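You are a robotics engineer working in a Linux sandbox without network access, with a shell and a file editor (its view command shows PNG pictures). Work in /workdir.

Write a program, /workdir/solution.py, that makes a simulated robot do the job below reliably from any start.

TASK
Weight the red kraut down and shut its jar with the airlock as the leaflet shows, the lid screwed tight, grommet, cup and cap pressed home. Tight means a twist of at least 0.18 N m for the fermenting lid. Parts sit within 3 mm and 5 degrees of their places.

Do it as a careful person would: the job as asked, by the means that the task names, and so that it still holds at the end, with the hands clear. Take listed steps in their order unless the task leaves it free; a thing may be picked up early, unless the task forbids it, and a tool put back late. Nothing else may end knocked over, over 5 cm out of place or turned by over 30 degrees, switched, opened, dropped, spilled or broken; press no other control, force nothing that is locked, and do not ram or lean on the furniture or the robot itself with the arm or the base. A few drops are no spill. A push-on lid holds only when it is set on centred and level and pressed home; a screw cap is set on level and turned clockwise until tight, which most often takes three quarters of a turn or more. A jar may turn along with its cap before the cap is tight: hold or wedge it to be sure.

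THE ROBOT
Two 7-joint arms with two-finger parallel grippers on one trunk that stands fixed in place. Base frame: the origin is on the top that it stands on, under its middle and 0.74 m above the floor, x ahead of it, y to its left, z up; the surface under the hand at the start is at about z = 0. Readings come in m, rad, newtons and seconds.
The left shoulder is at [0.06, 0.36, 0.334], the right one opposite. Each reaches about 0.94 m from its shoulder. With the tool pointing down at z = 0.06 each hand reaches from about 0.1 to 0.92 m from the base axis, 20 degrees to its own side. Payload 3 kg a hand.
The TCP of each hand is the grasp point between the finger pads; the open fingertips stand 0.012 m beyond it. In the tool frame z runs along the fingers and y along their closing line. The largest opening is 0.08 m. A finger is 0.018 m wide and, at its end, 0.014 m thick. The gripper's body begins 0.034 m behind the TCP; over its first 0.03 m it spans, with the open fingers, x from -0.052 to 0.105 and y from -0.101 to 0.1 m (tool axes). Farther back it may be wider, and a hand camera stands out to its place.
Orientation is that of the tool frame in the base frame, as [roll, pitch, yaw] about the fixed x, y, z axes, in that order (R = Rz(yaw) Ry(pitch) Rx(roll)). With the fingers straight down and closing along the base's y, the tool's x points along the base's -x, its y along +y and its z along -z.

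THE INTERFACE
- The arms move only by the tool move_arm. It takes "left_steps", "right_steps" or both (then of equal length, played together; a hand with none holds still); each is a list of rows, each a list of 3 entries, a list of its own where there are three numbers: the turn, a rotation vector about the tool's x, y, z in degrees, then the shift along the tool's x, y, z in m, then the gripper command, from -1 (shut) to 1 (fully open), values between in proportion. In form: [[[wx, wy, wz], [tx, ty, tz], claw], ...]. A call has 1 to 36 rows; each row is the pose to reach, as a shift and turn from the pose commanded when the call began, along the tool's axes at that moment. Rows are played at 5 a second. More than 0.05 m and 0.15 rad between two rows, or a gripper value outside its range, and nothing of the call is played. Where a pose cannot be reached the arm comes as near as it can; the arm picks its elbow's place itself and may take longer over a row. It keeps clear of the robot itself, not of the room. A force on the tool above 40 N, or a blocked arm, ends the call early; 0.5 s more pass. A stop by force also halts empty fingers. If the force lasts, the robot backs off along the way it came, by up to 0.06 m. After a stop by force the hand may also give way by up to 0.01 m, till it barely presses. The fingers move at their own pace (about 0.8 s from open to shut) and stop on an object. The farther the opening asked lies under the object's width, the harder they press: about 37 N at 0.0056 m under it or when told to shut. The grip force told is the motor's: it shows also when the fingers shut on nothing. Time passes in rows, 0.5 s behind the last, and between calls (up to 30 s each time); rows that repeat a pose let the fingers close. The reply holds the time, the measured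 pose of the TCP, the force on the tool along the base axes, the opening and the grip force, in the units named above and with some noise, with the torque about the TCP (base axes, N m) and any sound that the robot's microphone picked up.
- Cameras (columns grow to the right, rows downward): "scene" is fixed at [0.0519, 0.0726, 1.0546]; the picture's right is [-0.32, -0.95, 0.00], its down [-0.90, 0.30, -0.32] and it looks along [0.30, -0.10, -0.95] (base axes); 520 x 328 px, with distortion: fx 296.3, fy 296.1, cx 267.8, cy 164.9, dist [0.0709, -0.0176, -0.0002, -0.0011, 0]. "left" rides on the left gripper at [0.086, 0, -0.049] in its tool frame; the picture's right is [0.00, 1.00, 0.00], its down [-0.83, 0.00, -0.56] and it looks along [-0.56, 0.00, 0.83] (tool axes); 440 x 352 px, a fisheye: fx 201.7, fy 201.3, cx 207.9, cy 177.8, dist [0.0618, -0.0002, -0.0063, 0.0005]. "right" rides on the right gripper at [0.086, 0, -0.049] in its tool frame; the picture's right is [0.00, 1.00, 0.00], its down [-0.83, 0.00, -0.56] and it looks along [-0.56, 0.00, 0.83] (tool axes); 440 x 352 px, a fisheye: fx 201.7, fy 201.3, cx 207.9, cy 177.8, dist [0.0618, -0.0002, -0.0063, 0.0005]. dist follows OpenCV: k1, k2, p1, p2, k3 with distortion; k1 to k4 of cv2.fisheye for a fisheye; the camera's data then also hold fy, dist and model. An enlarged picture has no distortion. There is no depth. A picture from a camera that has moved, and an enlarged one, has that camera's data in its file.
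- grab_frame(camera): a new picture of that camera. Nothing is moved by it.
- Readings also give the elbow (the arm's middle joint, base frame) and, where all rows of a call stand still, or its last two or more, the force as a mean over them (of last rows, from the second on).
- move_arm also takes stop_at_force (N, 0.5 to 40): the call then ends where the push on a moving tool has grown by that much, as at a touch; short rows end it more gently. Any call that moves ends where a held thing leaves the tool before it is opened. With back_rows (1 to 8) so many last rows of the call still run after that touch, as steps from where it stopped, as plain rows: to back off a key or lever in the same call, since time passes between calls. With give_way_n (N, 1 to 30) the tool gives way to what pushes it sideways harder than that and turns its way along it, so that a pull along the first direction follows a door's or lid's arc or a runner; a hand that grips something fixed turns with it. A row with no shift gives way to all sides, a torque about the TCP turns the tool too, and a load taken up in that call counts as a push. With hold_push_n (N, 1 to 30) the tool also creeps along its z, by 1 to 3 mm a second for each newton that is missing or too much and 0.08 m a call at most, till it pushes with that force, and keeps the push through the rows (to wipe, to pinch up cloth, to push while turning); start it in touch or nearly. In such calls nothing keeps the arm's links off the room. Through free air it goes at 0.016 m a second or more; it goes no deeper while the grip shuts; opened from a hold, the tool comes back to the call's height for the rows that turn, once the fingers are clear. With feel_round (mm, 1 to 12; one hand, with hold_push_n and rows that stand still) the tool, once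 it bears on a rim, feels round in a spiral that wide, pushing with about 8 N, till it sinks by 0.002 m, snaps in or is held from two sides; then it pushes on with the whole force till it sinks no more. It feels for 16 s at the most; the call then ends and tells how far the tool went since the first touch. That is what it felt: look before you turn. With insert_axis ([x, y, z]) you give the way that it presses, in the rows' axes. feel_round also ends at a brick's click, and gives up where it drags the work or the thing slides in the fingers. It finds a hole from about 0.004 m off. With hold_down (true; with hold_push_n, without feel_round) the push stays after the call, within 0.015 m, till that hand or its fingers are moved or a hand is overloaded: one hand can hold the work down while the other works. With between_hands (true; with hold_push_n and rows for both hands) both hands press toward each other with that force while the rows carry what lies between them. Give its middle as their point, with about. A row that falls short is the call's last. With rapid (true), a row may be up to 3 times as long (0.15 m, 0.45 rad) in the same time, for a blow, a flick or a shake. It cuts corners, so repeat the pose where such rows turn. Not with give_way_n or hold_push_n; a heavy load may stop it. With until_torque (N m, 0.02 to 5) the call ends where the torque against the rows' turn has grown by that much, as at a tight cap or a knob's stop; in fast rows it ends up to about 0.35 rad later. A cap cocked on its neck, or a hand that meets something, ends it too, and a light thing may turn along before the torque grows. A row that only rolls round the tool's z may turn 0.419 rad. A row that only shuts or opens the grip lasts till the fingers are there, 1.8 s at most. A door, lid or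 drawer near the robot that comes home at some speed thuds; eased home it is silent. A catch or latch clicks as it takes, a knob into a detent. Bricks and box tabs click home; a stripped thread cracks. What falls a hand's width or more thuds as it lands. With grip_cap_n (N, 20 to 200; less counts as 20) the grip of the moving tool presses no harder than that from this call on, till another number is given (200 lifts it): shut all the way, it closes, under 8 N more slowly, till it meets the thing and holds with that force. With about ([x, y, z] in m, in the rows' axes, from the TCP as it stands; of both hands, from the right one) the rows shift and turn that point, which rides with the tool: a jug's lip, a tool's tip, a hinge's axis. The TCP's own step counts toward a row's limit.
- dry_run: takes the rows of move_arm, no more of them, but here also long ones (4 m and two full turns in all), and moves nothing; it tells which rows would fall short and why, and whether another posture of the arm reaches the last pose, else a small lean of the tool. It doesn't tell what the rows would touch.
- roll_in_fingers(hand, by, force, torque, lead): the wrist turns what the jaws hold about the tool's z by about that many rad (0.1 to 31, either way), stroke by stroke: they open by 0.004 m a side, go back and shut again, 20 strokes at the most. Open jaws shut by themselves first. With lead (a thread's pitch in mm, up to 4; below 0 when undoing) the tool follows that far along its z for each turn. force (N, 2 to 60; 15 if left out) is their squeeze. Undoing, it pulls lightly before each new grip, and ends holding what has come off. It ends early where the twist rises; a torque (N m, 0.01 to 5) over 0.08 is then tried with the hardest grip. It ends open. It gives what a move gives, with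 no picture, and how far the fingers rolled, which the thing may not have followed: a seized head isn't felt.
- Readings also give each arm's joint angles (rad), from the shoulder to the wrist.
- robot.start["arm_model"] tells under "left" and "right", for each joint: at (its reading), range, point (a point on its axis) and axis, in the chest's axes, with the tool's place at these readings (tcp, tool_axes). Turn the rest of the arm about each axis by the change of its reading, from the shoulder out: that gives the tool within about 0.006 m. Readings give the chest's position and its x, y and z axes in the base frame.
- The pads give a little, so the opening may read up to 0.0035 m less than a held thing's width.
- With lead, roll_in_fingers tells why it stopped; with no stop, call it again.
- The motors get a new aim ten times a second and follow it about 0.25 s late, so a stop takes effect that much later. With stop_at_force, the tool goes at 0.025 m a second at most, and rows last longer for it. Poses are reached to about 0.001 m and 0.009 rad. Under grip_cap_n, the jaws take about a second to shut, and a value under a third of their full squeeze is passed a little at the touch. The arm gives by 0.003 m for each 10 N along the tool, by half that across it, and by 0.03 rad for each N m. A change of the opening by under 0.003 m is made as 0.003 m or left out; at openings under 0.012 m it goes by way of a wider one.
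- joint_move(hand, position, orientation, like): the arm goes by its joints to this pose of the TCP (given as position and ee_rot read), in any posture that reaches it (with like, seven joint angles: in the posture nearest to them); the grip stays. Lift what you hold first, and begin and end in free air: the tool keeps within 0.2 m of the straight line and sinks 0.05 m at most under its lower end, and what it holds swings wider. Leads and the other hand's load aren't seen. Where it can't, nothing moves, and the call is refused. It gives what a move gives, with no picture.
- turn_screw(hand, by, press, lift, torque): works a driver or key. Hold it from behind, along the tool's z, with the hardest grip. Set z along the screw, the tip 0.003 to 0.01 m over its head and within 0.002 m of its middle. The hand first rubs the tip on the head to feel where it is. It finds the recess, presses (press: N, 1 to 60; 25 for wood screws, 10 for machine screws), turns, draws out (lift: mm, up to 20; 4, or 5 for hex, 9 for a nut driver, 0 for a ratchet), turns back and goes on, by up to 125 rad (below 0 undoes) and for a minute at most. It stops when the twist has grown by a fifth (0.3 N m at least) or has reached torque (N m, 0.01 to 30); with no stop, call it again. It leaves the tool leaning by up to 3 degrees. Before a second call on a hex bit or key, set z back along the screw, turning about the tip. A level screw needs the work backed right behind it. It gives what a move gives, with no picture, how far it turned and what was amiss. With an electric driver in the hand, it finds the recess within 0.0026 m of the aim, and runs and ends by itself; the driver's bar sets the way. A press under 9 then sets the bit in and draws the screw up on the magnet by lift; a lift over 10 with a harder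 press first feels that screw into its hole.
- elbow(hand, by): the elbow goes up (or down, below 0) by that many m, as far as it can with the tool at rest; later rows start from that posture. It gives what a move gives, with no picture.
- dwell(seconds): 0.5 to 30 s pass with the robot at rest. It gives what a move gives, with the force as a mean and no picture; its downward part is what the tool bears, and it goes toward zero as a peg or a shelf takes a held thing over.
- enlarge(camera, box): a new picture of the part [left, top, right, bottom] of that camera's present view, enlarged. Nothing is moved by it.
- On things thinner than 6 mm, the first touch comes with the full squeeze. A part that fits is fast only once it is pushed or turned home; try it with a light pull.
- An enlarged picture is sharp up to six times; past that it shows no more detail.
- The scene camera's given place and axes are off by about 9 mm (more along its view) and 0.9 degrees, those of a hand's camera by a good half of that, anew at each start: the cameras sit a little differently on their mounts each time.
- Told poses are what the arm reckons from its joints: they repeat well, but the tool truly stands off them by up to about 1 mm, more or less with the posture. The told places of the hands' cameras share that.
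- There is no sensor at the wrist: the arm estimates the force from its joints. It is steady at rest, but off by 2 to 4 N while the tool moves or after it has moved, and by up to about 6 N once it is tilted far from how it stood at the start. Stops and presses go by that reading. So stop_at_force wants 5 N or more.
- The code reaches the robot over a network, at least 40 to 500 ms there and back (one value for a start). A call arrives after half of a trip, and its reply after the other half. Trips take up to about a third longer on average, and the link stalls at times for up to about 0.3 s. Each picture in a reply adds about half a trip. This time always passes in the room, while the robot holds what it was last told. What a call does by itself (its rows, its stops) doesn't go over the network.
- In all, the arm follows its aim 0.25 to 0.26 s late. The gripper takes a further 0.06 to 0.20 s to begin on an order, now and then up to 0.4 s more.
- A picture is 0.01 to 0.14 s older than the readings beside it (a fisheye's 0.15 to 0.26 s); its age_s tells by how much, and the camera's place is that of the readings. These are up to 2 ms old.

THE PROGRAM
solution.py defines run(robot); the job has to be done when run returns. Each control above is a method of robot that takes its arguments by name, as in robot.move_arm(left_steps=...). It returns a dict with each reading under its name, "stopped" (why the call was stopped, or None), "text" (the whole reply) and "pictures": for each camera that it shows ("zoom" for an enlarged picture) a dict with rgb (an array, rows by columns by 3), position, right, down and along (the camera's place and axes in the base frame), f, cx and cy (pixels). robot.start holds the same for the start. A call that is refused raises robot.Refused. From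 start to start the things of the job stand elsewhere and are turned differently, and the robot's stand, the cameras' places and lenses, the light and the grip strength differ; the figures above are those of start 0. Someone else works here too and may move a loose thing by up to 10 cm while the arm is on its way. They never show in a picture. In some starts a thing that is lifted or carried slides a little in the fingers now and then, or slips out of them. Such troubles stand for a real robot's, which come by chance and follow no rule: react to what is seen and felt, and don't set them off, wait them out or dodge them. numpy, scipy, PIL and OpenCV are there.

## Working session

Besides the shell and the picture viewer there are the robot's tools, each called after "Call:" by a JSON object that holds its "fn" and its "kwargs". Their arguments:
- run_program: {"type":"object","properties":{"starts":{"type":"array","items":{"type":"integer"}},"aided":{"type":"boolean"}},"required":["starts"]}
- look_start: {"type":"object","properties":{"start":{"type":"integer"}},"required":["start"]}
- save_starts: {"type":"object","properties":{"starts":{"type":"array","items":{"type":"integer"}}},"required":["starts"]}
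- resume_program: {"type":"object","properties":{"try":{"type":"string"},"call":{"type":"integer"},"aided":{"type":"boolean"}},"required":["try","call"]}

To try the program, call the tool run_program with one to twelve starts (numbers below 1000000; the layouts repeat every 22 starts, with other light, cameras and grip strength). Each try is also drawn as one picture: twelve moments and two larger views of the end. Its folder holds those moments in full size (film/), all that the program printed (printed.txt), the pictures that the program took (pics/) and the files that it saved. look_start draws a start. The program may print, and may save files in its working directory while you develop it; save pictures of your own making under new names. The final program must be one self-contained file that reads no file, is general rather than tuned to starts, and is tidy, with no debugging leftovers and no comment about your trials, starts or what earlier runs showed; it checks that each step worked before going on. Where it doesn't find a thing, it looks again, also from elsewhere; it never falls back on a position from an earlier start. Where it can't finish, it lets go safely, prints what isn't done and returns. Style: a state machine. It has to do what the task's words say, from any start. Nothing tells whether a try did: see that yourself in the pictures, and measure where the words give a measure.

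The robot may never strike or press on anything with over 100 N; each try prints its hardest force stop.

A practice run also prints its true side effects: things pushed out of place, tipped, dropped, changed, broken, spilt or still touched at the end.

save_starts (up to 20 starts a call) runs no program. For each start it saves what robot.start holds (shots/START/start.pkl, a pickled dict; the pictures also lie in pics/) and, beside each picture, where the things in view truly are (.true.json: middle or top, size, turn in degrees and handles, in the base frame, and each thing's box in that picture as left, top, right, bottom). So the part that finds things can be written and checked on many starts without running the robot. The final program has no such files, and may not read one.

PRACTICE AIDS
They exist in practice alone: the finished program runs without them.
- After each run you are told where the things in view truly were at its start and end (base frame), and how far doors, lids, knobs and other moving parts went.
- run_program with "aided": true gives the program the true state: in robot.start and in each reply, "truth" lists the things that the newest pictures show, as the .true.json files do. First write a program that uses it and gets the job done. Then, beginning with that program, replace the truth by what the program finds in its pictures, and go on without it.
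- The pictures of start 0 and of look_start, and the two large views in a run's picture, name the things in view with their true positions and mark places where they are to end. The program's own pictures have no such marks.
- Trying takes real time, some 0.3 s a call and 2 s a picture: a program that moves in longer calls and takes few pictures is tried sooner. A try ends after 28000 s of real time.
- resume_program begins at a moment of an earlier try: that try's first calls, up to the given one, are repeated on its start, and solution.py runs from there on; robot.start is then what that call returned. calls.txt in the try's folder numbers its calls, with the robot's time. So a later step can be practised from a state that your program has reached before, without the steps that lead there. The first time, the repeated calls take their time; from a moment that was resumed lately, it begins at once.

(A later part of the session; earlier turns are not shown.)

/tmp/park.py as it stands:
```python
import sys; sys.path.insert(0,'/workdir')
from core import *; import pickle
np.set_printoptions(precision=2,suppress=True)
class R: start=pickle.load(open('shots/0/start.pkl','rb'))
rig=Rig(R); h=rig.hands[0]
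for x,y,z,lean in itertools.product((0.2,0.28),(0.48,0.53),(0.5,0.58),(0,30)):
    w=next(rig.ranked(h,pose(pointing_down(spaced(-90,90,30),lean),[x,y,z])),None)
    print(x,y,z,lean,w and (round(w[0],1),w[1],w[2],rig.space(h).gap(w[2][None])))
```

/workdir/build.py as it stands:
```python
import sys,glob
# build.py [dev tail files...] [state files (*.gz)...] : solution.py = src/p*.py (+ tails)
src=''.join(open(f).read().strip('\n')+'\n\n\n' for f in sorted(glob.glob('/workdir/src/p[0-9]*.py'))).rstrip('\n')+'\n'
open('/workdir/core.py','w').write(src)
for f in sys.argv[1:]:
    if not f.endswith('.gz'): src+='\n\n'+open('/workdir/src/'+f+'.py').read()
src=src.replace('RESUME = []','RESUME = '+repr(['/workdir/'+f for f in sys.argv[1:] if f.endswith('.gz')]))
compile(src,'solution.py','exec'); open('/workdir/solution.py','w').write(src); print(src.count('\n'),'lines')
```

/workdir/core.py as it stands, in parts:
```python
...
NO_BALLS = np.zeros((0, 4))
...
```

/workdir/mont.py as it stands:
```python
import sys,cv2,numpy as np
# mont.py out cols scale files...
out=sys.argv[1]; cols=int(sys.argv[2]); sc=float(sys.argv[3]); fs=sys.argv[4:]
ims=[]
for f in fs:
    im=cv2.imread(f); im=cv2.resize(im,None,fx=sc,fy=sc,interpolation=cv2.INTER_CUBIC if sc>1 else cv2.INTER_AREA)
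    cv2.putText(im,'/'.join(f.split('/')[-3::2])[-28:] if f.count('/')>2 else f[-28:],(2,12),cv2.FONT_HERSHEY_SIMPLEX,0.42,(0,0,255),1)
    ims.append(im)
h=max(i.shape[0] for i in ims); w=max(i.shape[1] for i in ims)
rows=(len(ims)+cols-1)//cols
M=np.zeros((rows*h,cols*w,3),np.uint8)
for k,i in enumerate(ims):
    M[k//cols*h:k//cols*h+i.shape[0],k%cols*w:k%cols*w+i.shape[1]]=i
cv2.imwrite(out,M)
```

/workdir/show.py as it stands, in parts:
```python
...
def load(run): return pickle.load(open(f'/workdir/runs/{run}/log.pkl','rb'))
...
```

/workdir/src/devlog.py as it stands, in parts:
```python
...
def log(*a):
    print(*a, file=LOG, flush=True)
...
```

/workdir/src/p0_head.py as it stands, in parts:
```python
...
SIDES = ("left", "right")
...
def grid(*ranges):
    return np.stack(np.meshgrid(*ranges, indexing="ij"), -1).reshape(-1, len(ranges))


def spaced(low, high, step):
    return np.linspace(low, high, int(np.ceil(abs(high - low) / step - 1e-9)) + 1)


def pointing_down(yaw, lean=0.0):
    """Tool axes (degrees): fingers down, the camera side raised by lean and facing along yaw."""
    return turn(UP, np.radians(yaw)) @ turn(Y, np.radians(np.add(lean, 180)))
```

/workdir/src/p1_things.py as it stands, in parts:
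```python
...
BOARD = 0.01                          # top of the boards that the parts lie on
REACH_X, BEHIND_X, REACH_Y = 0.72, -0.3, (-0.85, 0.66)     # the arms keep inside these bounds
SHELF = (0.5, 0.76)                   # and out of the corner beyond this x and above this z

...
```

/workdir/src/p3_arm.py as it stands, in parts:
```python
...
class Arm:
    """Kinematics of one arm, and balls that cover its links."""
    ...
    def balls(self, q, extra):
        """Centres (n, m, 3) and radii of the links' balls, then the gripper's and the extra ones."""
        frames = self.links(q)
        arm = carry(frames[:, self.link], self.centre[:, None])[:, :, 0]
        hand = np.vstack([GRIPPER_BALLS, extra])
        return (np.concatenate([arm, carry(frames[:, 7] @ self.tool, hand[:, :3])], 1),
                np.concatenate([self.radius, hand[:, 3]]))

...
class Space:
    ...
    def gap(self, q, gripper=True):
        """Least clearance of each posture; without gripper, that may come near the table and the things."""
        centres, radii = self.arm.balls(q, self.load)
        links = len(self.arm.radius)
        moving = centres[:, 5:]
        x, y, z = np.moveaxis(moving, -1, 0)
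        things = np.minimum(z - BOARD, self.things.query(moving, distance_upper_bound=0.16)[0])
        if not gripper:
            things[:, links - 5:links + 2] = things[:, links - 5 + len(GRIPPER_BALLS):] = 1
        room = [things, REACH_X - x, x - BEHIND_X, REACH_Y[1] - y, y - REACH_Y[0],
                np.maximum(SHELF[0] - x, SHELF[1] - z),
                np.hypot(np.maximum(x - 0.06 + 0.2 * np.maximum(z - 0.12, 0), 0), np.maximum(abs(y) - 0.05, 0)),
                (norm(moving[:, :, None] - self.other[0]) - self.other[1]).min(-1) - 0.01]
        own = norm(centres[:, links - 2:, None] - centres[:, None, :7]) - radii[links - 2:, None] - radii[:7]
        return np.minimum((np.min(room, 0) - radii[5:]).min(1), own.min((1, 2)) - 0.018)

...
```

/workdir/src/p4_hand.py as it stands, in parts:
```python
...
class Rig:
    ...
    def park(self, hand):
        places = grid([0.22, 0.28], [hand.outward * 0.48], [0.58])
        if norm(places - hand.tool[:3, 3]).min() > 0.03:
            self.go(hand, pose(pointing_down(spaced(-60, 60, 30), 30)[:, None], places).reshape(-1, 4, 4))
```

View /workdir/runs/018_start18/film.png

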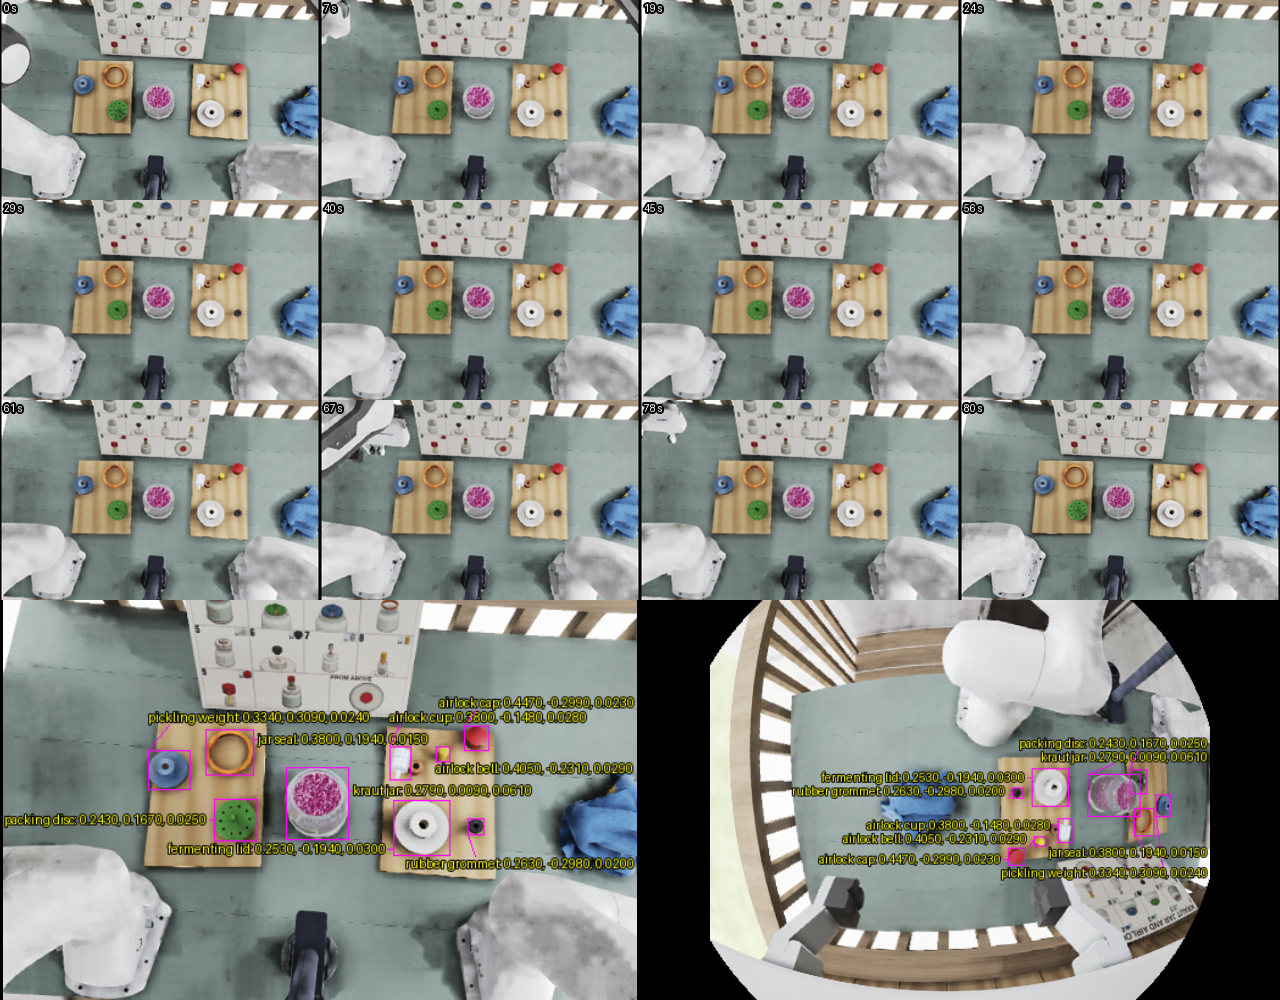

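```bash
cd /workdir && python3 - <<'E'
import sys,glob; sys.path.insert(0,'/workdir')
from show import *
np.set_printoptions(precision=2,suppress=True,linewidth=200)
st=pickle.load(open('shots/0/start.pkl','rb')); A={s:Arm(s,st) for s in SIDES}
def env(side,Q):
    c,r=A[side].balls(Q,NO_BALLS); c,r=c[:,5:],r[5:]
    return np.r_[(c-r[:,None]).min((0,1))[:2],(c+r[:,None]).max((0,1))]
for f in sorted(glob.glob('runs/01[246]*/log.pkl')):
    L=pickle.load(open(f,'rb'))
    if not L.get('hops'): continue
    E=np.array([env(h[0],np.linspace(h[1],h[3],6)) for h in L['hops'] if h[3] is not None])
    print(f[5:-8],E[:,:2].min(0),E[:,2:].max(0))
E=[]
for n in range(20):
    s=pickle.load(open(f'shots/{n}/start.pkl','rb')); E+=[env(h,np.array([s[h+'_joint angles']])) for h in SIDES]
E=np.array(E); print('starts',E[:,:2].min(0),E[:,2:].max(0))
E
python3 mont.py v/m.png 4 0.75 shots/0/pics/*left.png shots/12/pics/*left.png shots/5/pics/*left.png shots/16/pics/*right.png
```

```text
012_start1 [-0.19 -0.53] [0.62 0.55 0.78]
012_start11 [-0.28 -0.53] [0.59 0.55 0.78]
012_start14 [-0.19 -0.61] [0.58 0.54 0.78]
012_start17 [-0.19 -0.58] [0.6  0.54 0.78]
012_start2 [-0.19 -0.56] [0.59 0.54 0.77]
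012_start3 [-0.19 -0.53] [0.59 0.63 0.77]
012_start4 [-0.28 -0.53] [0.57 0.55 0.77]
012_start5 [-0.19 -0.53] [0.62 0.54 0.77]
012_start6 [-0.24 -0.64] [0.57 0.54 0.78]
012_start9 [-0.28 -0.53] [0.57 0.54 0.77]
014_start1 [-0.19 -0.53] [0.56 0.54 0.78]
014_start18 [-0.19 -0.56] [0.57 0.58 0.77]
016_start1 [-0.19 -0.62] [0.59 0.54 0.78]
016_start18 [-0.19 -0.53] [0.57 0.54 0.77]
starts [-0.15 -0.61] [0.75 0.46 0.77]
```

View /workdir/v/m.png

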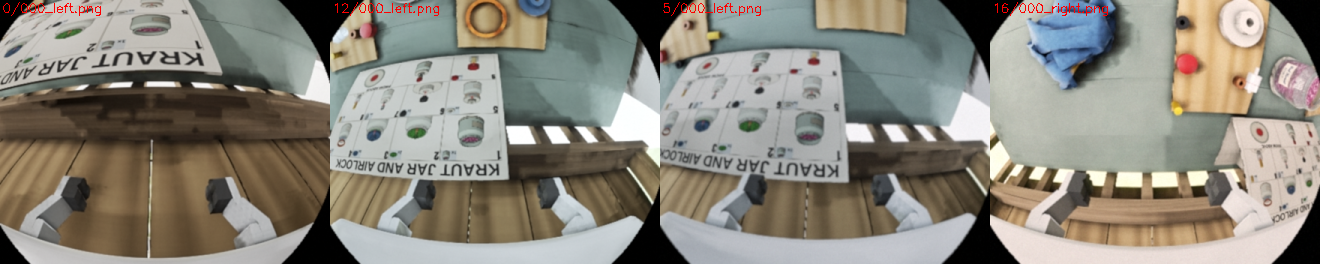

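```bash
cd /workdir && python3 - <<'E'
p='src/p1_things.py'; s=open(p).read()
s=s.replace("0.72, -0.3, (-0.85, 0.66)","0.72, -0.3, (-0.7, 0.65)")
s=s.replace("SHELF = (0.5, 0.76)                   # and out of the corner beyond this x and above this z","CEILING = (0.08, 0.25), (0.8, 0.75)   # and under this line, given as its x and its z")
open(p,'w').write(s)
p='src/p3_arm.py'; s=open(p).read()
s=s.replace("np.maximum(SHELF[0] - x, SHELF[1] - z),","np.interp(x, *CEILING) - z,")
open(p,'w').write(s)
p='src/p4_hand.py'; s=open(p).read()
s=s.replace("places = grid([0.22, 0.28], [hand.outward * 0.48], [0.58])","places = grid([0.3, 0.36], hand.outward * np.array([0.45, 0.5]), [0.38])")
s=s.replace("pointing_down(spaced(-60, 60, 30), 30)[:, None]","pointing_down(spaced(-60, 60, 30), 15)[:, None]")
open(p,'w').write(s)
E
python3 build.py devlog; sed -i 's/itertools.product(.*/itertools.product((0.3,0.36),(0.45,0.5),(0.38,),(15,)):/; s/spaced(-90,90,30)/spaced(-60,60,30)/' /tmp/park.py; python3 /tmp/park.py
```

```text
1772 lines
0.3 0.45 0.38 15 (np.float64(0.4), np.int64(2), array([-0.07, -0.82, -0.18,  2.61, -0.17,  1.6 , -0.16]), array([0.07]))
0.3 0.5 0.38 15 (np.float64(0.4), np.int64(2), array([-0.2 , -0.76, -0.2 ,  2.57, -0.22,  1.57, -0.3 ]), array([0.04]))
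0.36 0.45 0.38 15 (np.float64(0.3), np.int64(2), array([-0.07, -0.61, -0.15,  2.48, -0.13,  1.52, -0.16]), array([0.04]))
0.36 0.5 0.38 15 (np.float64(0.3), np.int64(3), array([-0.21, -0.55, -0.2 ,  2.43, -0.06,  1.51,  0.17]), array([0.02]))
```

Call:
{"fn": "run_program", "kwargs": {"starts": [1,4,18], "aided": true}}

```text
start 1: the program ran to its end; ended at 470 s after 338 calls; force stops 0; side effects: kraut lid is still touched; picture: runs/019_start1/film.png
truly, at the start (base frame, m): kraut jar middle [0.272, -0.041, 0.061], turned 98.0 degrees; packing disc middle [0.177, 0.197, 0.025], turned 3.0 degrees; pickling weight middle [0.278, 0.356, 0.021], turned 136.0 degrees; jar seal middle [0.376, 0.135, 0.015], turned 152.0 degrees; airlock bell middle [0.283, -0.312, 0.029], turned 122.0 degrees; fermenting lid middle [0.235, -0.216, 0.03], turned -89.0 degrees; rubber grommet middle [0.328, -0.31, 0.02], turned -25.0 degrees; airlock cup middle [0.434, -0.257, 0.028], turned -57.0 degrees; airlock cap middle [0.427, -0.324, 0.023], turned 166.0 degrees; kraut jar leaflet middle [0.582, 0.037, 0.133], turned -87.0 degrees; kraut jar parts board middle [0.311, -0.245, 0.015], turned -89.0 degrees; blue t-shirt middle [0.285, -0.566, 0.028], its own corners (two of the hem, then the upper outer ends) [[0.222, -0.548, 0.002], [0.251, -0.635, 0.002], [0.281, -0.662, 0.001], [0.241, -0.484, 0.001]], the middle of its top edge [0.385, -0.587, 0.002], 20% lying open
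truly, at the end (base frame, m): kraut jar middle [0.272, -0.041, 0.061], turned 98.0 degrees; packing disc middle [0.273, -0.04, 0.103], turned 81.0 degrees; pickling weight middle [0.274, -0.04, 0.106], turned -114.0 degrees; jar seal middle [0.273, -0.04, 0.119], turned -114.0 degrees; airlock bell middle [0.283, -0.312, 0.029], turned 122.0 degrees; fermenting lid middle [0.272, -0.041, 0.156], turned -121.0 degrees; rubber grommet middle [0.328, -0.31, 0.02], turned -25.0 degrees; airlock cup middle [0.431, -0.26, 0.027], turned -139.0 degrees; airlock cap middle [0.427, -0.324, 0.023], turned 166.0 degrees; kraut jar parts board middle [0.311, -0.245, 0.015], turned -89.0 degrees; kraut jar parts board middle [0.315, 0.23, 0.005], turned -90.0 degrees; kraut jar leaflet middle [0.582, 0.037, 0.133], turned -87.0 degrees
packing disc [0.9 0.2 1.4] 0.1
weight [ 0.2  0.8 -0.3] 0.1
  press 8 3.3;  press 14 0.7;  press 20 0.7;  press 25 0.7;  press 30 0.7;seal [1.3 0.4 1. ] 0.2
lid: the jar is not where it was
lid: the jar is not where it was
lid: the jar is not where it was
lid: the jar is not where it was
lid: the jar is not where it was
lid: the jar is not where it was
lid: the jar is not where it was
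lid: the jar is not where it was
lid: the jar is not where it was
lid: the jar is not where it was
Not done: lid, grommet, cup, bell, cap

start 4: the program ran to its end; ended at 422 s after 363 calls; force stops 0; side effects: kraut lid is still touched; picture: runs/019_start4/film.png
truly, at the start (base frame, m): kraut jar middle [0.269, -0.009, 0.061], turned -91.0 degrees; packing disc middle [0.152, 0.237, 0.022], turned 100.0 degrees; pickling weight middle [0.284, 0.318, 0.024], turned -6.0 degrees; jar seal middle [0.397, 0.141, 0.015], turned 113.0 degrees; airlock bell middle [0.32, -0.165, 0.029], turned -31.0 degrees; fermenting lid middle [0.236, -0.204, 0.03], turned -89.0 degrees; rubber grommet middle [0.423, -0.201, 0.02], turned 150.0 degrees; airlock cup middle [0.409, -0.262, 0.028], turned 135.0 degrees; airlock cap middle [0.343, -0.31, 0.023], turned -86.0 degrees; kraut jar leaflet middle [0.577, 0.064, 0.133], turned -92.0 degrees; kraut jar parts board middle [0.315, 0.23, 0.005], turned -90.0 degrees
truly, at the end (base frame, m): kraut jar middle [0.269, -0.009, 0.061], turned -91.0 degrees; packing disc middle [0.269, -0.009, 0.103], turned -161.0 degrees; pickling weight middle [0.27, -0.009, 0.106], turned -81.0 degrees; jar seal middle [0.27, -0.008, 0.119], turned 38.0 degrees; airlock bell middle [0.32, -0.165, 0.029], turned -31.0 degrees; fermenting lid middle [0.269, -0.009, 0.156], turned -134.0 degrees; rubber grommet middle [0.423, -0.201, 0.02], turned 150.0 degrees; airlock cup middle [0.406, -0.264, 0.027], turned -139.0 degrees; airlock cap middle [0.343, -0.31, 0.023], turned -86.0 degrees; kraut jar parts board middle [0.311, -0.233, 0.015], turned -89.0 degrees; kraut jar parts board middle [0.315, 0.23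, 0.005], turned -90.0 degrees; kraut jar leaflet middle [0.577, 0.064, 0.133], turned -92.0 degrees
packing disc [-0.1 -0.2  1. ] 0.1
weight [ 0.3  0.3 -0. ] 0.3
  press 8 4.4;  press 14 0.4;  press 20 0.4;  press 25 0.4;  press 30 0.4;seal [-0.2  0.8  0.7] 0.1
lid: the jar is not where it was
lid: the jar is not where it was
lid: the jar is not where it was
lid: the jar is not where it was
lid: the jar is not where it was
lid: the jar is not where it was
lid: the jar is not where it was
lid: the jar is not where it was
lid: the jar is not where it was
lid: the jar is not where it was
Not done: lid, grommet, cup, bell, cap

start 18: the program ran to its end; ended at 439 s after 365 calls; force stops 0; side effects: none; picture: runs/019_start18/film.png
truly, at the start (base frame, m): kraut jar middle [0.279, 0.009, 0.061], turned -114.0 degrees; packing disc middle [0.243, 0.167, 0.025], turned -153.0 degrees; pickling weight middle [0.334, 0.309, 0.024], turned -58.0 degrees; jar seal middle [0.38, 0.194, 0.015], turned -86.0 degrees; airlock bell middle [0.405, -0.231, 0.029], turned 176.0 degrees; fermenting lid middle [0.253, -0.194, 0.03], turned 156.0 degrees; rubber grommet middle [0.263, -0.298, 0.02], turned -169.0 degrees; airlock cup middle [0.38, -0.148, 0.028], turned -171.0 degrees; airlock cap middle [0.447, -0.299, 0.023], turned -49.0 degrees; kraut jar leaflet middle [0.579, 0.055, 0.133], turned -89.0 degrees; kraut jar parts board middle [0.298, 0.228, 0.005], turned -86.0 degrees
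truly, at the end (base frame, m): kraut jar middle [0.279, 0.009, 0.061], turned -114.0 degrees; packing disc middle [0.278, 0.008, 0.103], turned 161.0 degrees; pickling weight middle [0.278, 0.008, 0.106], turned -53.0 degrees; airlock bell middle [0.405, -0.231, 0.029], turned 176.0 degrees; fermenting lid middle [0.279, 0.009, 0.135], turned 165.0 degrees; rubber grommet middle [0.263, -0.298, 0.02], turned -169.0 degrees; airlock cup middle [0.38, -0.149, 0.028], turned -98.0 degrees; airlock cap middle [0.447, -0.299, 0.023], turned -49.0 degrees; blue t-shirt middle [0.285, -0.566, 0.028], its own corners (two of the hem, then the upper outer ends) [[0.222, -0.548, 0.002], [0.251, -0.635, 0.002], [0.281, -0.662, 0.001], [0.241, -0.484, 0.001]], the middle of its top edge [0.385, -0.587, 0.002], 20% lying open; kraut jar parts board middle [0.315, -0.23, 0.015], turned -90.0 degrees; kraut jar parts board middle [0.298, 0.228, 0.005], turned -86.0 degrees
packing disc [-0.8 -0.4  0.6] 0.1
weight [-0.5 -0.  -0.2] 0.9
  press 8 3.9;  press 14 0.0;  press 20 0.0;  press 25 0.0;  press 30 0.0;seal [0.7 0.6 0.3] 0.2
lid: the jar is not where it was
lid: it slipped out of the fingers
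lid: the jar is not found
lid: the jar is not found
lid: the jar is not found
lid: the jar is not found
lid: the jar is not found
lid: the jar is not found
lid: the jar is not found
lid: the jar is not found
Not done: lid, grommet, cup, bell, cap
```

```bash
cd /workdir && ./lg 019_start1 "== pick lid" 34 220; echo; ./lg 019_start18 "== set_on lid" 40 220; grep -c . runs/019*/log.txt
```

```text
== pick lid cpu37 
 #206 t331 r join -> [ 249.8 -221.5 128.7] F[ 0.3 1.3 -0.2] Tz0.16 w79.6 g0 
 #207 t333 r join -> [ 259.9 -175.5 142. ] F[ 0.8 -1.2 -1. ] Tz-0.01 w79.6 g0 
 #209 t334 r move 2r [ 0. -0. 0.] [-25.7 -0.1 30.7] c80 -> [ 259.4 -175.1 101.7] F[0.5 1.5 0.5] Tz0.05 w79.6 g0 
 #210 t336 r move 3r [0 0 0] c55 -> [ 259.3 -175.1 101.9] F[0.5 1.2 0.5] Tz0.03 w54.7 g0 
 F31 measure lid v[46] foot [ 236.3 -215.4 10.7] tilt 0.2 moved [ 0. 0.3 -0.2] 0.2deg q0.92 o0.93 err [1.2 0.5 0.7] tilt 0 
 #213 t339 r move 2r [ 0.1 -0.1 0.1] [-0.2 0.3 40.1] c55 -> [ 246.4 -197.3 70.8] F[1.5 0.8 0.8] Tz-0.04 w54.7 g0 
 #215 t343 r move 7r [ 0. 0. 30.] c55 stop_at_force=8 -> [ 237.4 -214.1 47.8] F[1.1 1. 0.5] Tz-0.10 w54.7 g0 
 #216 t344 r move 3r [0 0 0] c0 grip_cap_n=35 -> [ 237.1 -214. 47.9] F[1.3 0.8 0.7] Tz-0.11 w47.3 g37 
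 #217 t346 r move 4r [ 12.8 -0. -15.4] c0 -> [ 237.1 -214.1 67.6] F[ 0.5 0.9 -0.9] Tz0.07 w47.3 g37 
 #218 t348 r move 4r [ 32. -0. -38.4] c0 -> [ 236.9 -214.1 117.6] F[ 0.7 0.6 -1.8] Tz-0.01 w47.3 g37 
== examine lid cpu42 
 F32 measure lid v[47] foot [ 236.1 -215.7 80.9] tilt 0.6 moved [-0.2 -0.3 0.1] 0.4deg q0.84 o0.94 err [1. 0.1 0.8] tilt 0 
== set_on lid cpu42 
 #221 t352 r join -> [ 290.9 -165.9 231.7] F[ 0.7 0.6 -1.9] Tz0.04 w47.3 g37 
 #222 t353 r join -> [337. -22.9 212.2] F[-0.3 0.2 -0.9] Tz0.03 w47.3 g37 
 F33 measure jar v[49] foot [273.8 -40.3 0.7] tilt 0.1 moved [1.5 0.2 0.7] 0.1deg q0.95 o0.34 err [1.8 0.7 0.7] tilt 0 
 #227 t357 r move 3r [ 0. 0. -0.] [23.7 -0.3 70.1] c0 -> [275.8 -39.7 174.7] F[0.3 2. 0.2] Tz0.30 w47.3 g36 
 F34 measure lid v[50] foot [273.5 -40.2 137.2] tilt 0.3 moved [-0.1 0.1 -0.5] 0.2deg q0.83 o0.88 err [0.5 0.7 0.2] tilt 0 
 F35 measure jar v[49, 51] FAILED foot [273.8 -40.3 0. ] tilt 0.0 moved 0.0deg q1.00 o0.00 err [1.8 0.7 0. ] tilt 0 
== note lid cpu42 the jar is not where it was
== recover lid cpu42 
 #231 t362 r move 5r [ 38.9 0.2 -45.6] c0 -> [275.8 -39.3 235.1] F[-0.6 0.7 -1.5] Tz0.09 w47.3 g36 
== examine lid cpu42 
 F36 measure lid v[52] foot [273.8 -40. 197.4] tilt 0.9 moved [0.2 0.1 0.3] 0.7deg q0.83 o0.85 err [ 0.5 -0.2 1.4] tilt 0 
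== set_on lid cpu42 
 #234 t365 r join -> [341.6 -40.2 213. ] F[-1.5 0.7 -0.5] Tz0.14 w47.3 g36 
 F37 measure jar v[54] foot [273. -40.7 0.8] tilt 0.2 moved [-0.8 -0.4 0.8] 0.2deg q0.98 o0.36 err [0.9 0.1 0.8] tilt 0 
 #239 t369 r move 4r [ 0.1 0. -0.1] [24.4 -0.4 72. ] c0 -> [275.7 -41.3 174.8] F[-0.1 2.2 0.1] Tz0.25 w47.3 g36 
 F38 measure lid v[55] foot [272.8 -41.4 137.3] tilt 0.6 moved [-0.3 0. -0.3] 0.7deg q0.82 o0.88 err [1. 0.6 0.3] tilt 1 
 F39 measure jar v[54, 56] FAILED foot [273. -40.7 0. ] tilt 0.0 moved 0.0deg q1.00 o0.00 err [1. 0.3 0. ] tilt 0 
== note lid cpu43 the jar is not where it was
== recover lid cpu43 
 #243 t373 r move 5r [ 39.6 -0. -45.1] c0 -> [275. -40.9 235. ] F[-0.1 1.8 -1.7] Tz0.18 w47.3 g37 

== set_on lid cpu44 
 #213 t280 r join -> [356.1 -98.6 202.8] F[1.4 0.4 0.1] Tz-0.06 w45.8 g37 
 #214 t281 r join -> [345.9 8.4 217.8] F[ 2. 1.7 -0.2] Tz0.05 w45.8 g37 
 F35 measure jar v[49] foot [279.1 8.5 0.1] tilt 0.0 moved [0.3 0.7 0.1] 0.0deg q1.00 o0.33 err [ 0.2 -0.5 0.1] tilt 0 
 #219 t284 r move 4r [ 0.1 0. -0.1] [24.3 0.8 71. ] c0 -> [280.9 8.9 179.2] F[ 3.3 2. -0.4] Tz0.11 w45.8 g37 
 F36 measure lid v[50] foot [278.8 8.7 131.6] tilt 0.3 moved [-0.3 -0. -5.1] 0.3deg q0.87 o0.71 err [-0.3 -0.3 -0.4] tilt 0 
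 F37 measure jar v[49, 51] FAILED foot [279.1 8.5 0. ] tilt 0.0 moved 0.0deg q1.00 o0.00 err [ 0.1 -0.5 0. ] tilt 0 
== note lid cpu45 the jar is not where it was
== recover lid cpu45 
 #223 t287 r move 4r [ 39.1 -0.1 -45.5] c0 -> [281.2 8.5 239.1] F[ 2.5 1.1 -0.2] Tz-0.05 w45.8 g37 
== examine lid cpu45 
 F38 measure lid v[52] foot [278.7 8.7 191.5] tilt 0.3 moved [ 0. 0. -0.] 0.0deg q0.84 o0.54 err [-0.4 -0.3 -0.5] tilt 0 
== set_on lid cpu45 
 #226 t289 r join -> [337.9 42.3 222.8] F[-0.6 1.4 -1.3] Tz0.02 w45.1 g35 
 F39 measure jar v[54] foot [279.6 8.5 0. ] tilt 0.0 moved [ 0.4 -0. 0. ] 0.0deg q0.86 o0.37 err [ 0.6 -0.5 0. ] tilt 0 
 #231 right move_arm 3r [-0.1 0. 0.1] [23.9 -0.2 71.1] c0 REFUSED it slipped out of the fingers [0.52, 0.39, 0.39, 1.85, 0.12, 1.59, 0.38] 0
== note lid cpu46 it slipped out of the fingers
== recover lid cpu46 
 #232 t294 r move 3r [0 0 0] c55 grip_cap_n=200 -> [281.9 9.8 184.4] F[ 2.2 0.7 -0.4] Tz-0.17 w55.2 g0 
 #233 t296 r move 5r [ 39.5 -0.2 -45.1] c55 -> [281.4 10. 244.5] F[ 1.7 -0.7 -1.6] Tz-0.19 w55.2 g0 
 #234 t297 r move 3r [0 0 0] c80 -> [281.4 10. 244.4] F[ 1.6 -0.7 -1.7] Tz-0.19 w80.0 g0 
== find lid cpu46 
 truth jar:[279. 9. 61.]t0y-114.0 packing disc:[278. 8. 103.]t0y161.0 weight:[278. 8. 106.]t0y-53.0 seal:[280. 9. 119.]t0y-12.0
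 #235 t299 r join -> [297.1 19. 187.1] F[ 0.7 2.1 -1.3] Tz-0.01 w80.0 g0 
 F40 identify lid v[55] foot [343.8 45.9 6.6] tilt 4.2 moved [-24.6 -21.4 1.6] 4.2deg q0.34 o0.57 err [ 66.2 37.4 -108.5] tilt 0 margin 62
 #238 t305 r join -> [453.8 -43.8 163.6] F[ 0.7 1.7 -0.2] Tz-0.10 w80.0 g0 
 #239 t306 r join -> [353.4 46.3 119.8] F[0.6 1.9 1.1] Tz-0.19 w80.0 g0 
 F41 identify lid v[56, 55] foot [317.3 21.6 47.3] tilt 177.8 moved [-27.9 -24.8 40.7] 177.8deg q0.21 o0.16 err [ 37.6 12.3 -107.7] tilt 0 margin 51
 #243 t311 r join -> [337.9 32.6 117.4] F[2.3 0.3 0.7] Tz-0.06 w80.0 g0 
 F42 identify lid v[56, 58, 55] foot [282.9 0.9 5.5] tilt 4.9 moved [-33.7 -20.4 -1.8] 4.9deg q0.74 o0.75 err [ 2.5 -7.3 -109.6] tilt 0 margin 514
 #246 t315 r join -> [ 456.9 -224.1 266. ] F[ 1.2 1.8 -1.2] Tz-0.13 w80.0 g0 
 #247 t317 r join -> [ 359.5 -450.5 380.4] F[ 2.1 0.6 -1.3] Tz-0.09 w80.0 g0 
 #248 t318 l join -> [357.6 337.1 339. ] F[ 0.9 1.6 -1. ] Tz0.05 w79.6 g0 
 #250 t320 l join -> [287.5 116.7 333.2] F[ 0.4 1.1 -1.4] Tz0.09 w79.6 g0 
 #252 t322 l join -> [354.3 407.7 330.5] F[ 1.3 0.8 -0.3] Tz-0.02 w79.6 g0 
 #254 t323 l join -> [360.1 450. 380.4] F[ 0. 2. -0.7] Tz0.01 w79.6 g0 
 #255 t325 r join -> [ 345.5 -331.7 340.8] F[ 1.8 -0.5 -0.2] Tz-0.13 w80.0 g0 
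 #257 t326 r join -> [278.9 -68. 320.5] F[2.2 1.3 1.1] Tz-0.01 w80.0 g0 
 #259 t328 r join -> [ 339.4 -392.5 337. ] F[-0.4 0.3 1.9] Tz-0.08 w80.0 g0 
== note lid cpu52 the jar is not found
runs/019_start1/log.txt:282
runs/019_start18/log.txt:301
runs/019_start4/log.txt:307
```

```bash
cd /workdir && wc -l src/*.py && cat src/p0_head.py src/p1_things.py
```

```text
   46 src/dev1.py
   30 src/dev2.py
   30 src/dev3.py
  109 src/devlog.py
  102 src/p0_head.py
  107 src/p1_things.py
  224 src/p2a_view.py
  234 src/p2b_find.py
  196 src/p3_arm.py
  271 src/p4_hand.py
  172 src/p5_lookout.py
   92 src/p6_steps.py
  259 src/p7_job.py
   17 src/probe.py
 1889 total
"""Weights the red kraut down and shuts its jar with the airlock, in the leaflet's order.

Every part is a body of revolution. The hand cameras, calibrated against the fingers, find the
parts by colour and measure them by fitting their outlines. A state machine (class Job) takes each
part through find, pick, set, fasten and check. Lengths are in metres, except in the tables
marked as millimetres.
"""
import itertools

import cv2
import numpy as np
from scipy.sparse.csgraph import dijkstra
from scipy.spatial import cKDTree
from scipy.spatial.transform import Rotation

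MM = 0.001
X, Y, UP = np.eye(3)
SIDES = ("left", "right")


class Setback(Exception):
    """A step did not work out; the state machine decides what comes next."""


class NoWay(Setback):
    """An arm cannot get somewhere by one way; another way may do."""


# ---------------------------------------------------------------- geometry

def norm(v):
    return np.linalg.norm(v, axis=-1)


def unit(v):
    v = np.asarray(v, float)
    return v / np.maximum(norm(v), 1e-12)[..., None]


def dot(a, b):
    return (a * b).sum(-1)


def degrees_between(a, b):
    return np.degrees(np.arccos(np.clip(dot(a, b), -1, 1)))


def turn(axis, angle):
    """Rotation matrices about a unit axis, for an angle or an array of angles (rad)."""
    k = np.cross(np.eye(3), axis)
    angle = np.asarray(angle, float)[..., None, None]
    return np.eye(3) + np.sin(angle) * k + (1 - np.cos(angle)) * (k @ k)


def swing(a, b):
    """The shortest rotation that takes unit vector a to unit vector b."""
    normal = np.cross(a, b)
    axis = unit(normal) if norm(normal) > 1e-9 else across(a)[0]
    return turn(axis, np.arctan2(norm(normal), a @ b))


def across(axis):
    """Two unit vectors that make a right-handed frame with the axis."""
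    first = unit(np.cross(Y if abs(axis[1]) < 0.9 else X, axis))
    return first, np.cross(axis, first)


def pose(rotation=np.eye(3), position=(0, 0, 0)):
    """Homogeneous transforms; stacks of rotations and positions broadcast."""
    rotation, position = np.asarray(rotation), np.asarray(position)
    out = np.zeros(np.broadcast_shapes(rotation.shape[:-2], position.shape[:-1]) + (4, 4))
    out[..., :3, :3], out[..., :3, 3], out[..., 3, 3] = rotation, position, 1
    return out


def shift(offset):
    return pose(position=offset)


def inverse(t):
    back = np.swapaxes(t[..., :3, :3], -1, -2)
    return pose(back, -(back @ t[..., :3, 3:])[..., 0])


def carry(t, points):
    """Points (n, 3) moved by a transform, or by each of a stack of transforms."""
    return points @ np.swapaxes(t[..., :3, :3], -1, -2) + t[..., None, :3, 3]


def grid(*ranges):
    return np.stack(np.meshgrid(*ranges, indexing="ij"), -1).reshape(-1, len(ranges))


def spaced(low, high, step):
    return np.linspace(low, high, int(np.ceil(abs(high - low) / step - 1e-9)) + 1)


def pointing_down(yaw, lean=0.0):
    """Tool axes (degrees): fingers down, the camera side raised by lean and facing along yaw."""
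    return turn(UP, np.radians(yaw)) @ turn(Y, np.radians(np.add(lean, 180)))


# ---------------------------------------------------------------- the things

BOARD = 0.01                          # top of the boards that the parts lie on
REACH_X, BEHIND_X, REACH_Y = 0.72, -0.3, (-0.7, 0.65)     # the arms keep inside these bounds
CEILING = (0.08, 0.25), (0.8, 0.75)   # and under this line, given as its x and its z


class Shape:
    """A body of revolution: its profile (radius, height) runs from the foot outward, up and back."""

    def __init__(self, name, colour, profile):
        self.name, self.colour = name, colour
        self.profile = MM * np.array(profile, float)
        self.radius, self.height = self.profile.max(0)
        self.reach = np.hypot(self.radius, self.height / 2)
        points = []
        for a, b in zip(self.profile, self.profile[1:]):
            for part in spaced(0, 1, 0.004 / max(norm(b - a), 0.004)):
                radius, height = a + (b - a) * part
                angle = spaced(0, 2 * np.pi, 0.005 / max(radius, 0.003))[1:]
                points.append(np.c_[radius * np.cos(angle), radius * np.sin(angle), height + 0 * angle])
        self.points = np.vstack(points)


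class Body:
    """A shape at a place: the middle of its foot and its axis."""

    def __init__(self, shape, foot, axis=UP):
        self.shape, self.foot, self.axis = shape, np.array(foot, float), unit(axis)
        self.frame = pose(np.array([*across(self.axis), self.axis]).T, self.foot)

    @classmethod
    def around(cls, shape, middle, axis):
        return cls(shape, middle - axis * shape.height / 2, axis)

    def at(self, height):
        return self.foot + self.axis * height

    @property
    def middle(self):
        return self.at(self.shape.height / 2)

    @property
    def tilt(self):
        return degrees_between(self.axis, UP)

    def moved(self, t):
        return Body(self.shape, carry(t, self.foot[None])[0], t[:3, :3] @ self.axis)

    def points(self):
        return carry(self.frame, self.shape.points)

    def lowest(self):
        radius, height = self.shape.profile.T
        return self.foot[2] + (height * self.axis[2] - radius * norm(self.axis[:2])).min()

    def first_hit(self, origins, directions, beyond=0.0):
        """How far each ray goes, from beyond on, until it meets the body; infinite if it misses."""
        o = ((origins - self.foot) @ self.frame[:3, :3]).T[..., None]
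        d = (directions @ self.frame[:3, :3]).T[..., None]
        (radius, height), (out, rise) = self.shape.profile[:-1].T, np.diff(self.shape.profile, axis=0).T
        rise = np.where(rise == 0, 1e-5, rise)
        base, slope = radius + out / rise * (o[2] - height), out / rise * d[2]
        a = d[0] ** 2 + d[1] ** 2 - slope ** 2 + 1e-12
        b = o[0] * d[0] + o[1] * d[1] - base * slope
        square = b * b - a * (o[0] ** 2 + o[1] ** 2 - base ** 2)
        t = (np.multiply.outer([-1, 1], np.sqrt(abs(square))) - b) / a
        part = (o[2] + t * d[2] - height) / rise
        return np.where((square >= 0) & (part >= 0) & (part <= 1) & (t > beyond), t, np.inf).min((0, 2))

    def edges(self, eye, step):
        """Points and tangents along the rims, and along the flanks as they outline from the eye."""
        local = (eye - self.foot) @ self.frame[:3, :3]
        points, tangents = [], []
        for radius, height in np.unique(self.shape.profile[self.shape.profile[:, 0] > 0], axis=0):
            angle = spaced(0, 2 * np.pi, min(step / radius, 0.3))[1:]
            points.append(np.c_[radius * np.cos(angle), radius * np.sin(angle), height + 0 * angle])
            tangents.append(np.c_[-np.sin(angle), np.cos(angle), 0 * angle])
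        for a, b in zip(self.shape.profile, self.shape.profile[1:]):
            out, rise = b - a
            cosine = (a[0] + out / rise * (local[2] - a[1])) / norm(local[:2]) if rise > 0.004 else 1
            if abs(cosine) < 0.97:
                for angle in np.arctan2(local[1], local[0]) + np.arccos(cosine) * np.array([-1, 1]):
                    lift = np.array([[np.cos(angle), np.sin(angle), 0], UP])
                    part = spaced(0.15, 0.85, min(step / rise, 0.35))[:, None]
                    points.append((a + (b - a) * part) @ lift)
                    tangents.append(unit((b - a) @ lift) + 0 * part)
        return carry(self.frame, np.vstack(points)), np.vstack(tangents) @ self.frame[:3, :3].T


# Profiles in millimetres.
JAR = Shape("jar", "magenta", [(0, 0), (59.2, 0), (59.2, 10), (57, 10), (57, 91.5), (46.7, 102), (46.7, 122),
                               (42.8, 122), (42.8, 102), (53, 91), (53, 88.5), (0, 88.5)])
DISC = Shape("packing disc", "green", [(0, 0), (40.9, 0), (40.9, 3.4), (6, 3.4), (6, 28.2), (4.5, 30), (0, 30)])
WEIGHT = Shape("weight", "blue", [(6.9, 0), (38.4, 0), (38.4, 12), (17, 12), (17, 28), (6.9, 28), (6.9, 0)])
SEAL = Shape("seal", "orange", [(39, 0), (42, 0), (42, 8), (46.9, 8), (46.9, 10.5), (39, 10.5), (39, 0)])
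LID = Shape("lid", "white", [(49, 0), (51.8, 0), (51.8, 20), (24, 20), (24, 40), (8.6, 40), (8.6, 17), (49, 17),
                             (49, 0)])
GROMMET = Shape("grommet", "black", [(5.3, 0), (7.7, 0), (7.7, 10), (14, 10), (14, 20), (6, 20), (5.3, 0)])
CUP = Shape("cup", "white", [(0, 0), (4.6, 0), (4.6, 19), (17.5, 19), (17.5, 41.1), (17.5, 42.5), (17.5, 58.4),
                             (16, 58.4), (16, 22), (4.6, 22), (4.6, 66), (0, 66)])
BELL = Shape("bell", "yellow", [(6.8, 0), (9.5, 0), (9.5, 37.5), (0, 37.5), (0, 35), (6.8, 35), (6.8, 0)])
CAP = Shape("cap", "red", [(18, 0), (20.9, 0), (20.9, 24), (0, 24), (0, 22), (18, 22), (18, 0)])
STAND = Shape("cup's stand", "brown", [(6.5, 0), (15, 0), (15, 20), (6.5, 20), (6.5, 0)])
PARTS = (DISC, WEIGHT, SEAL, LID, GROMMET, CUP, BELL, CAP)
```

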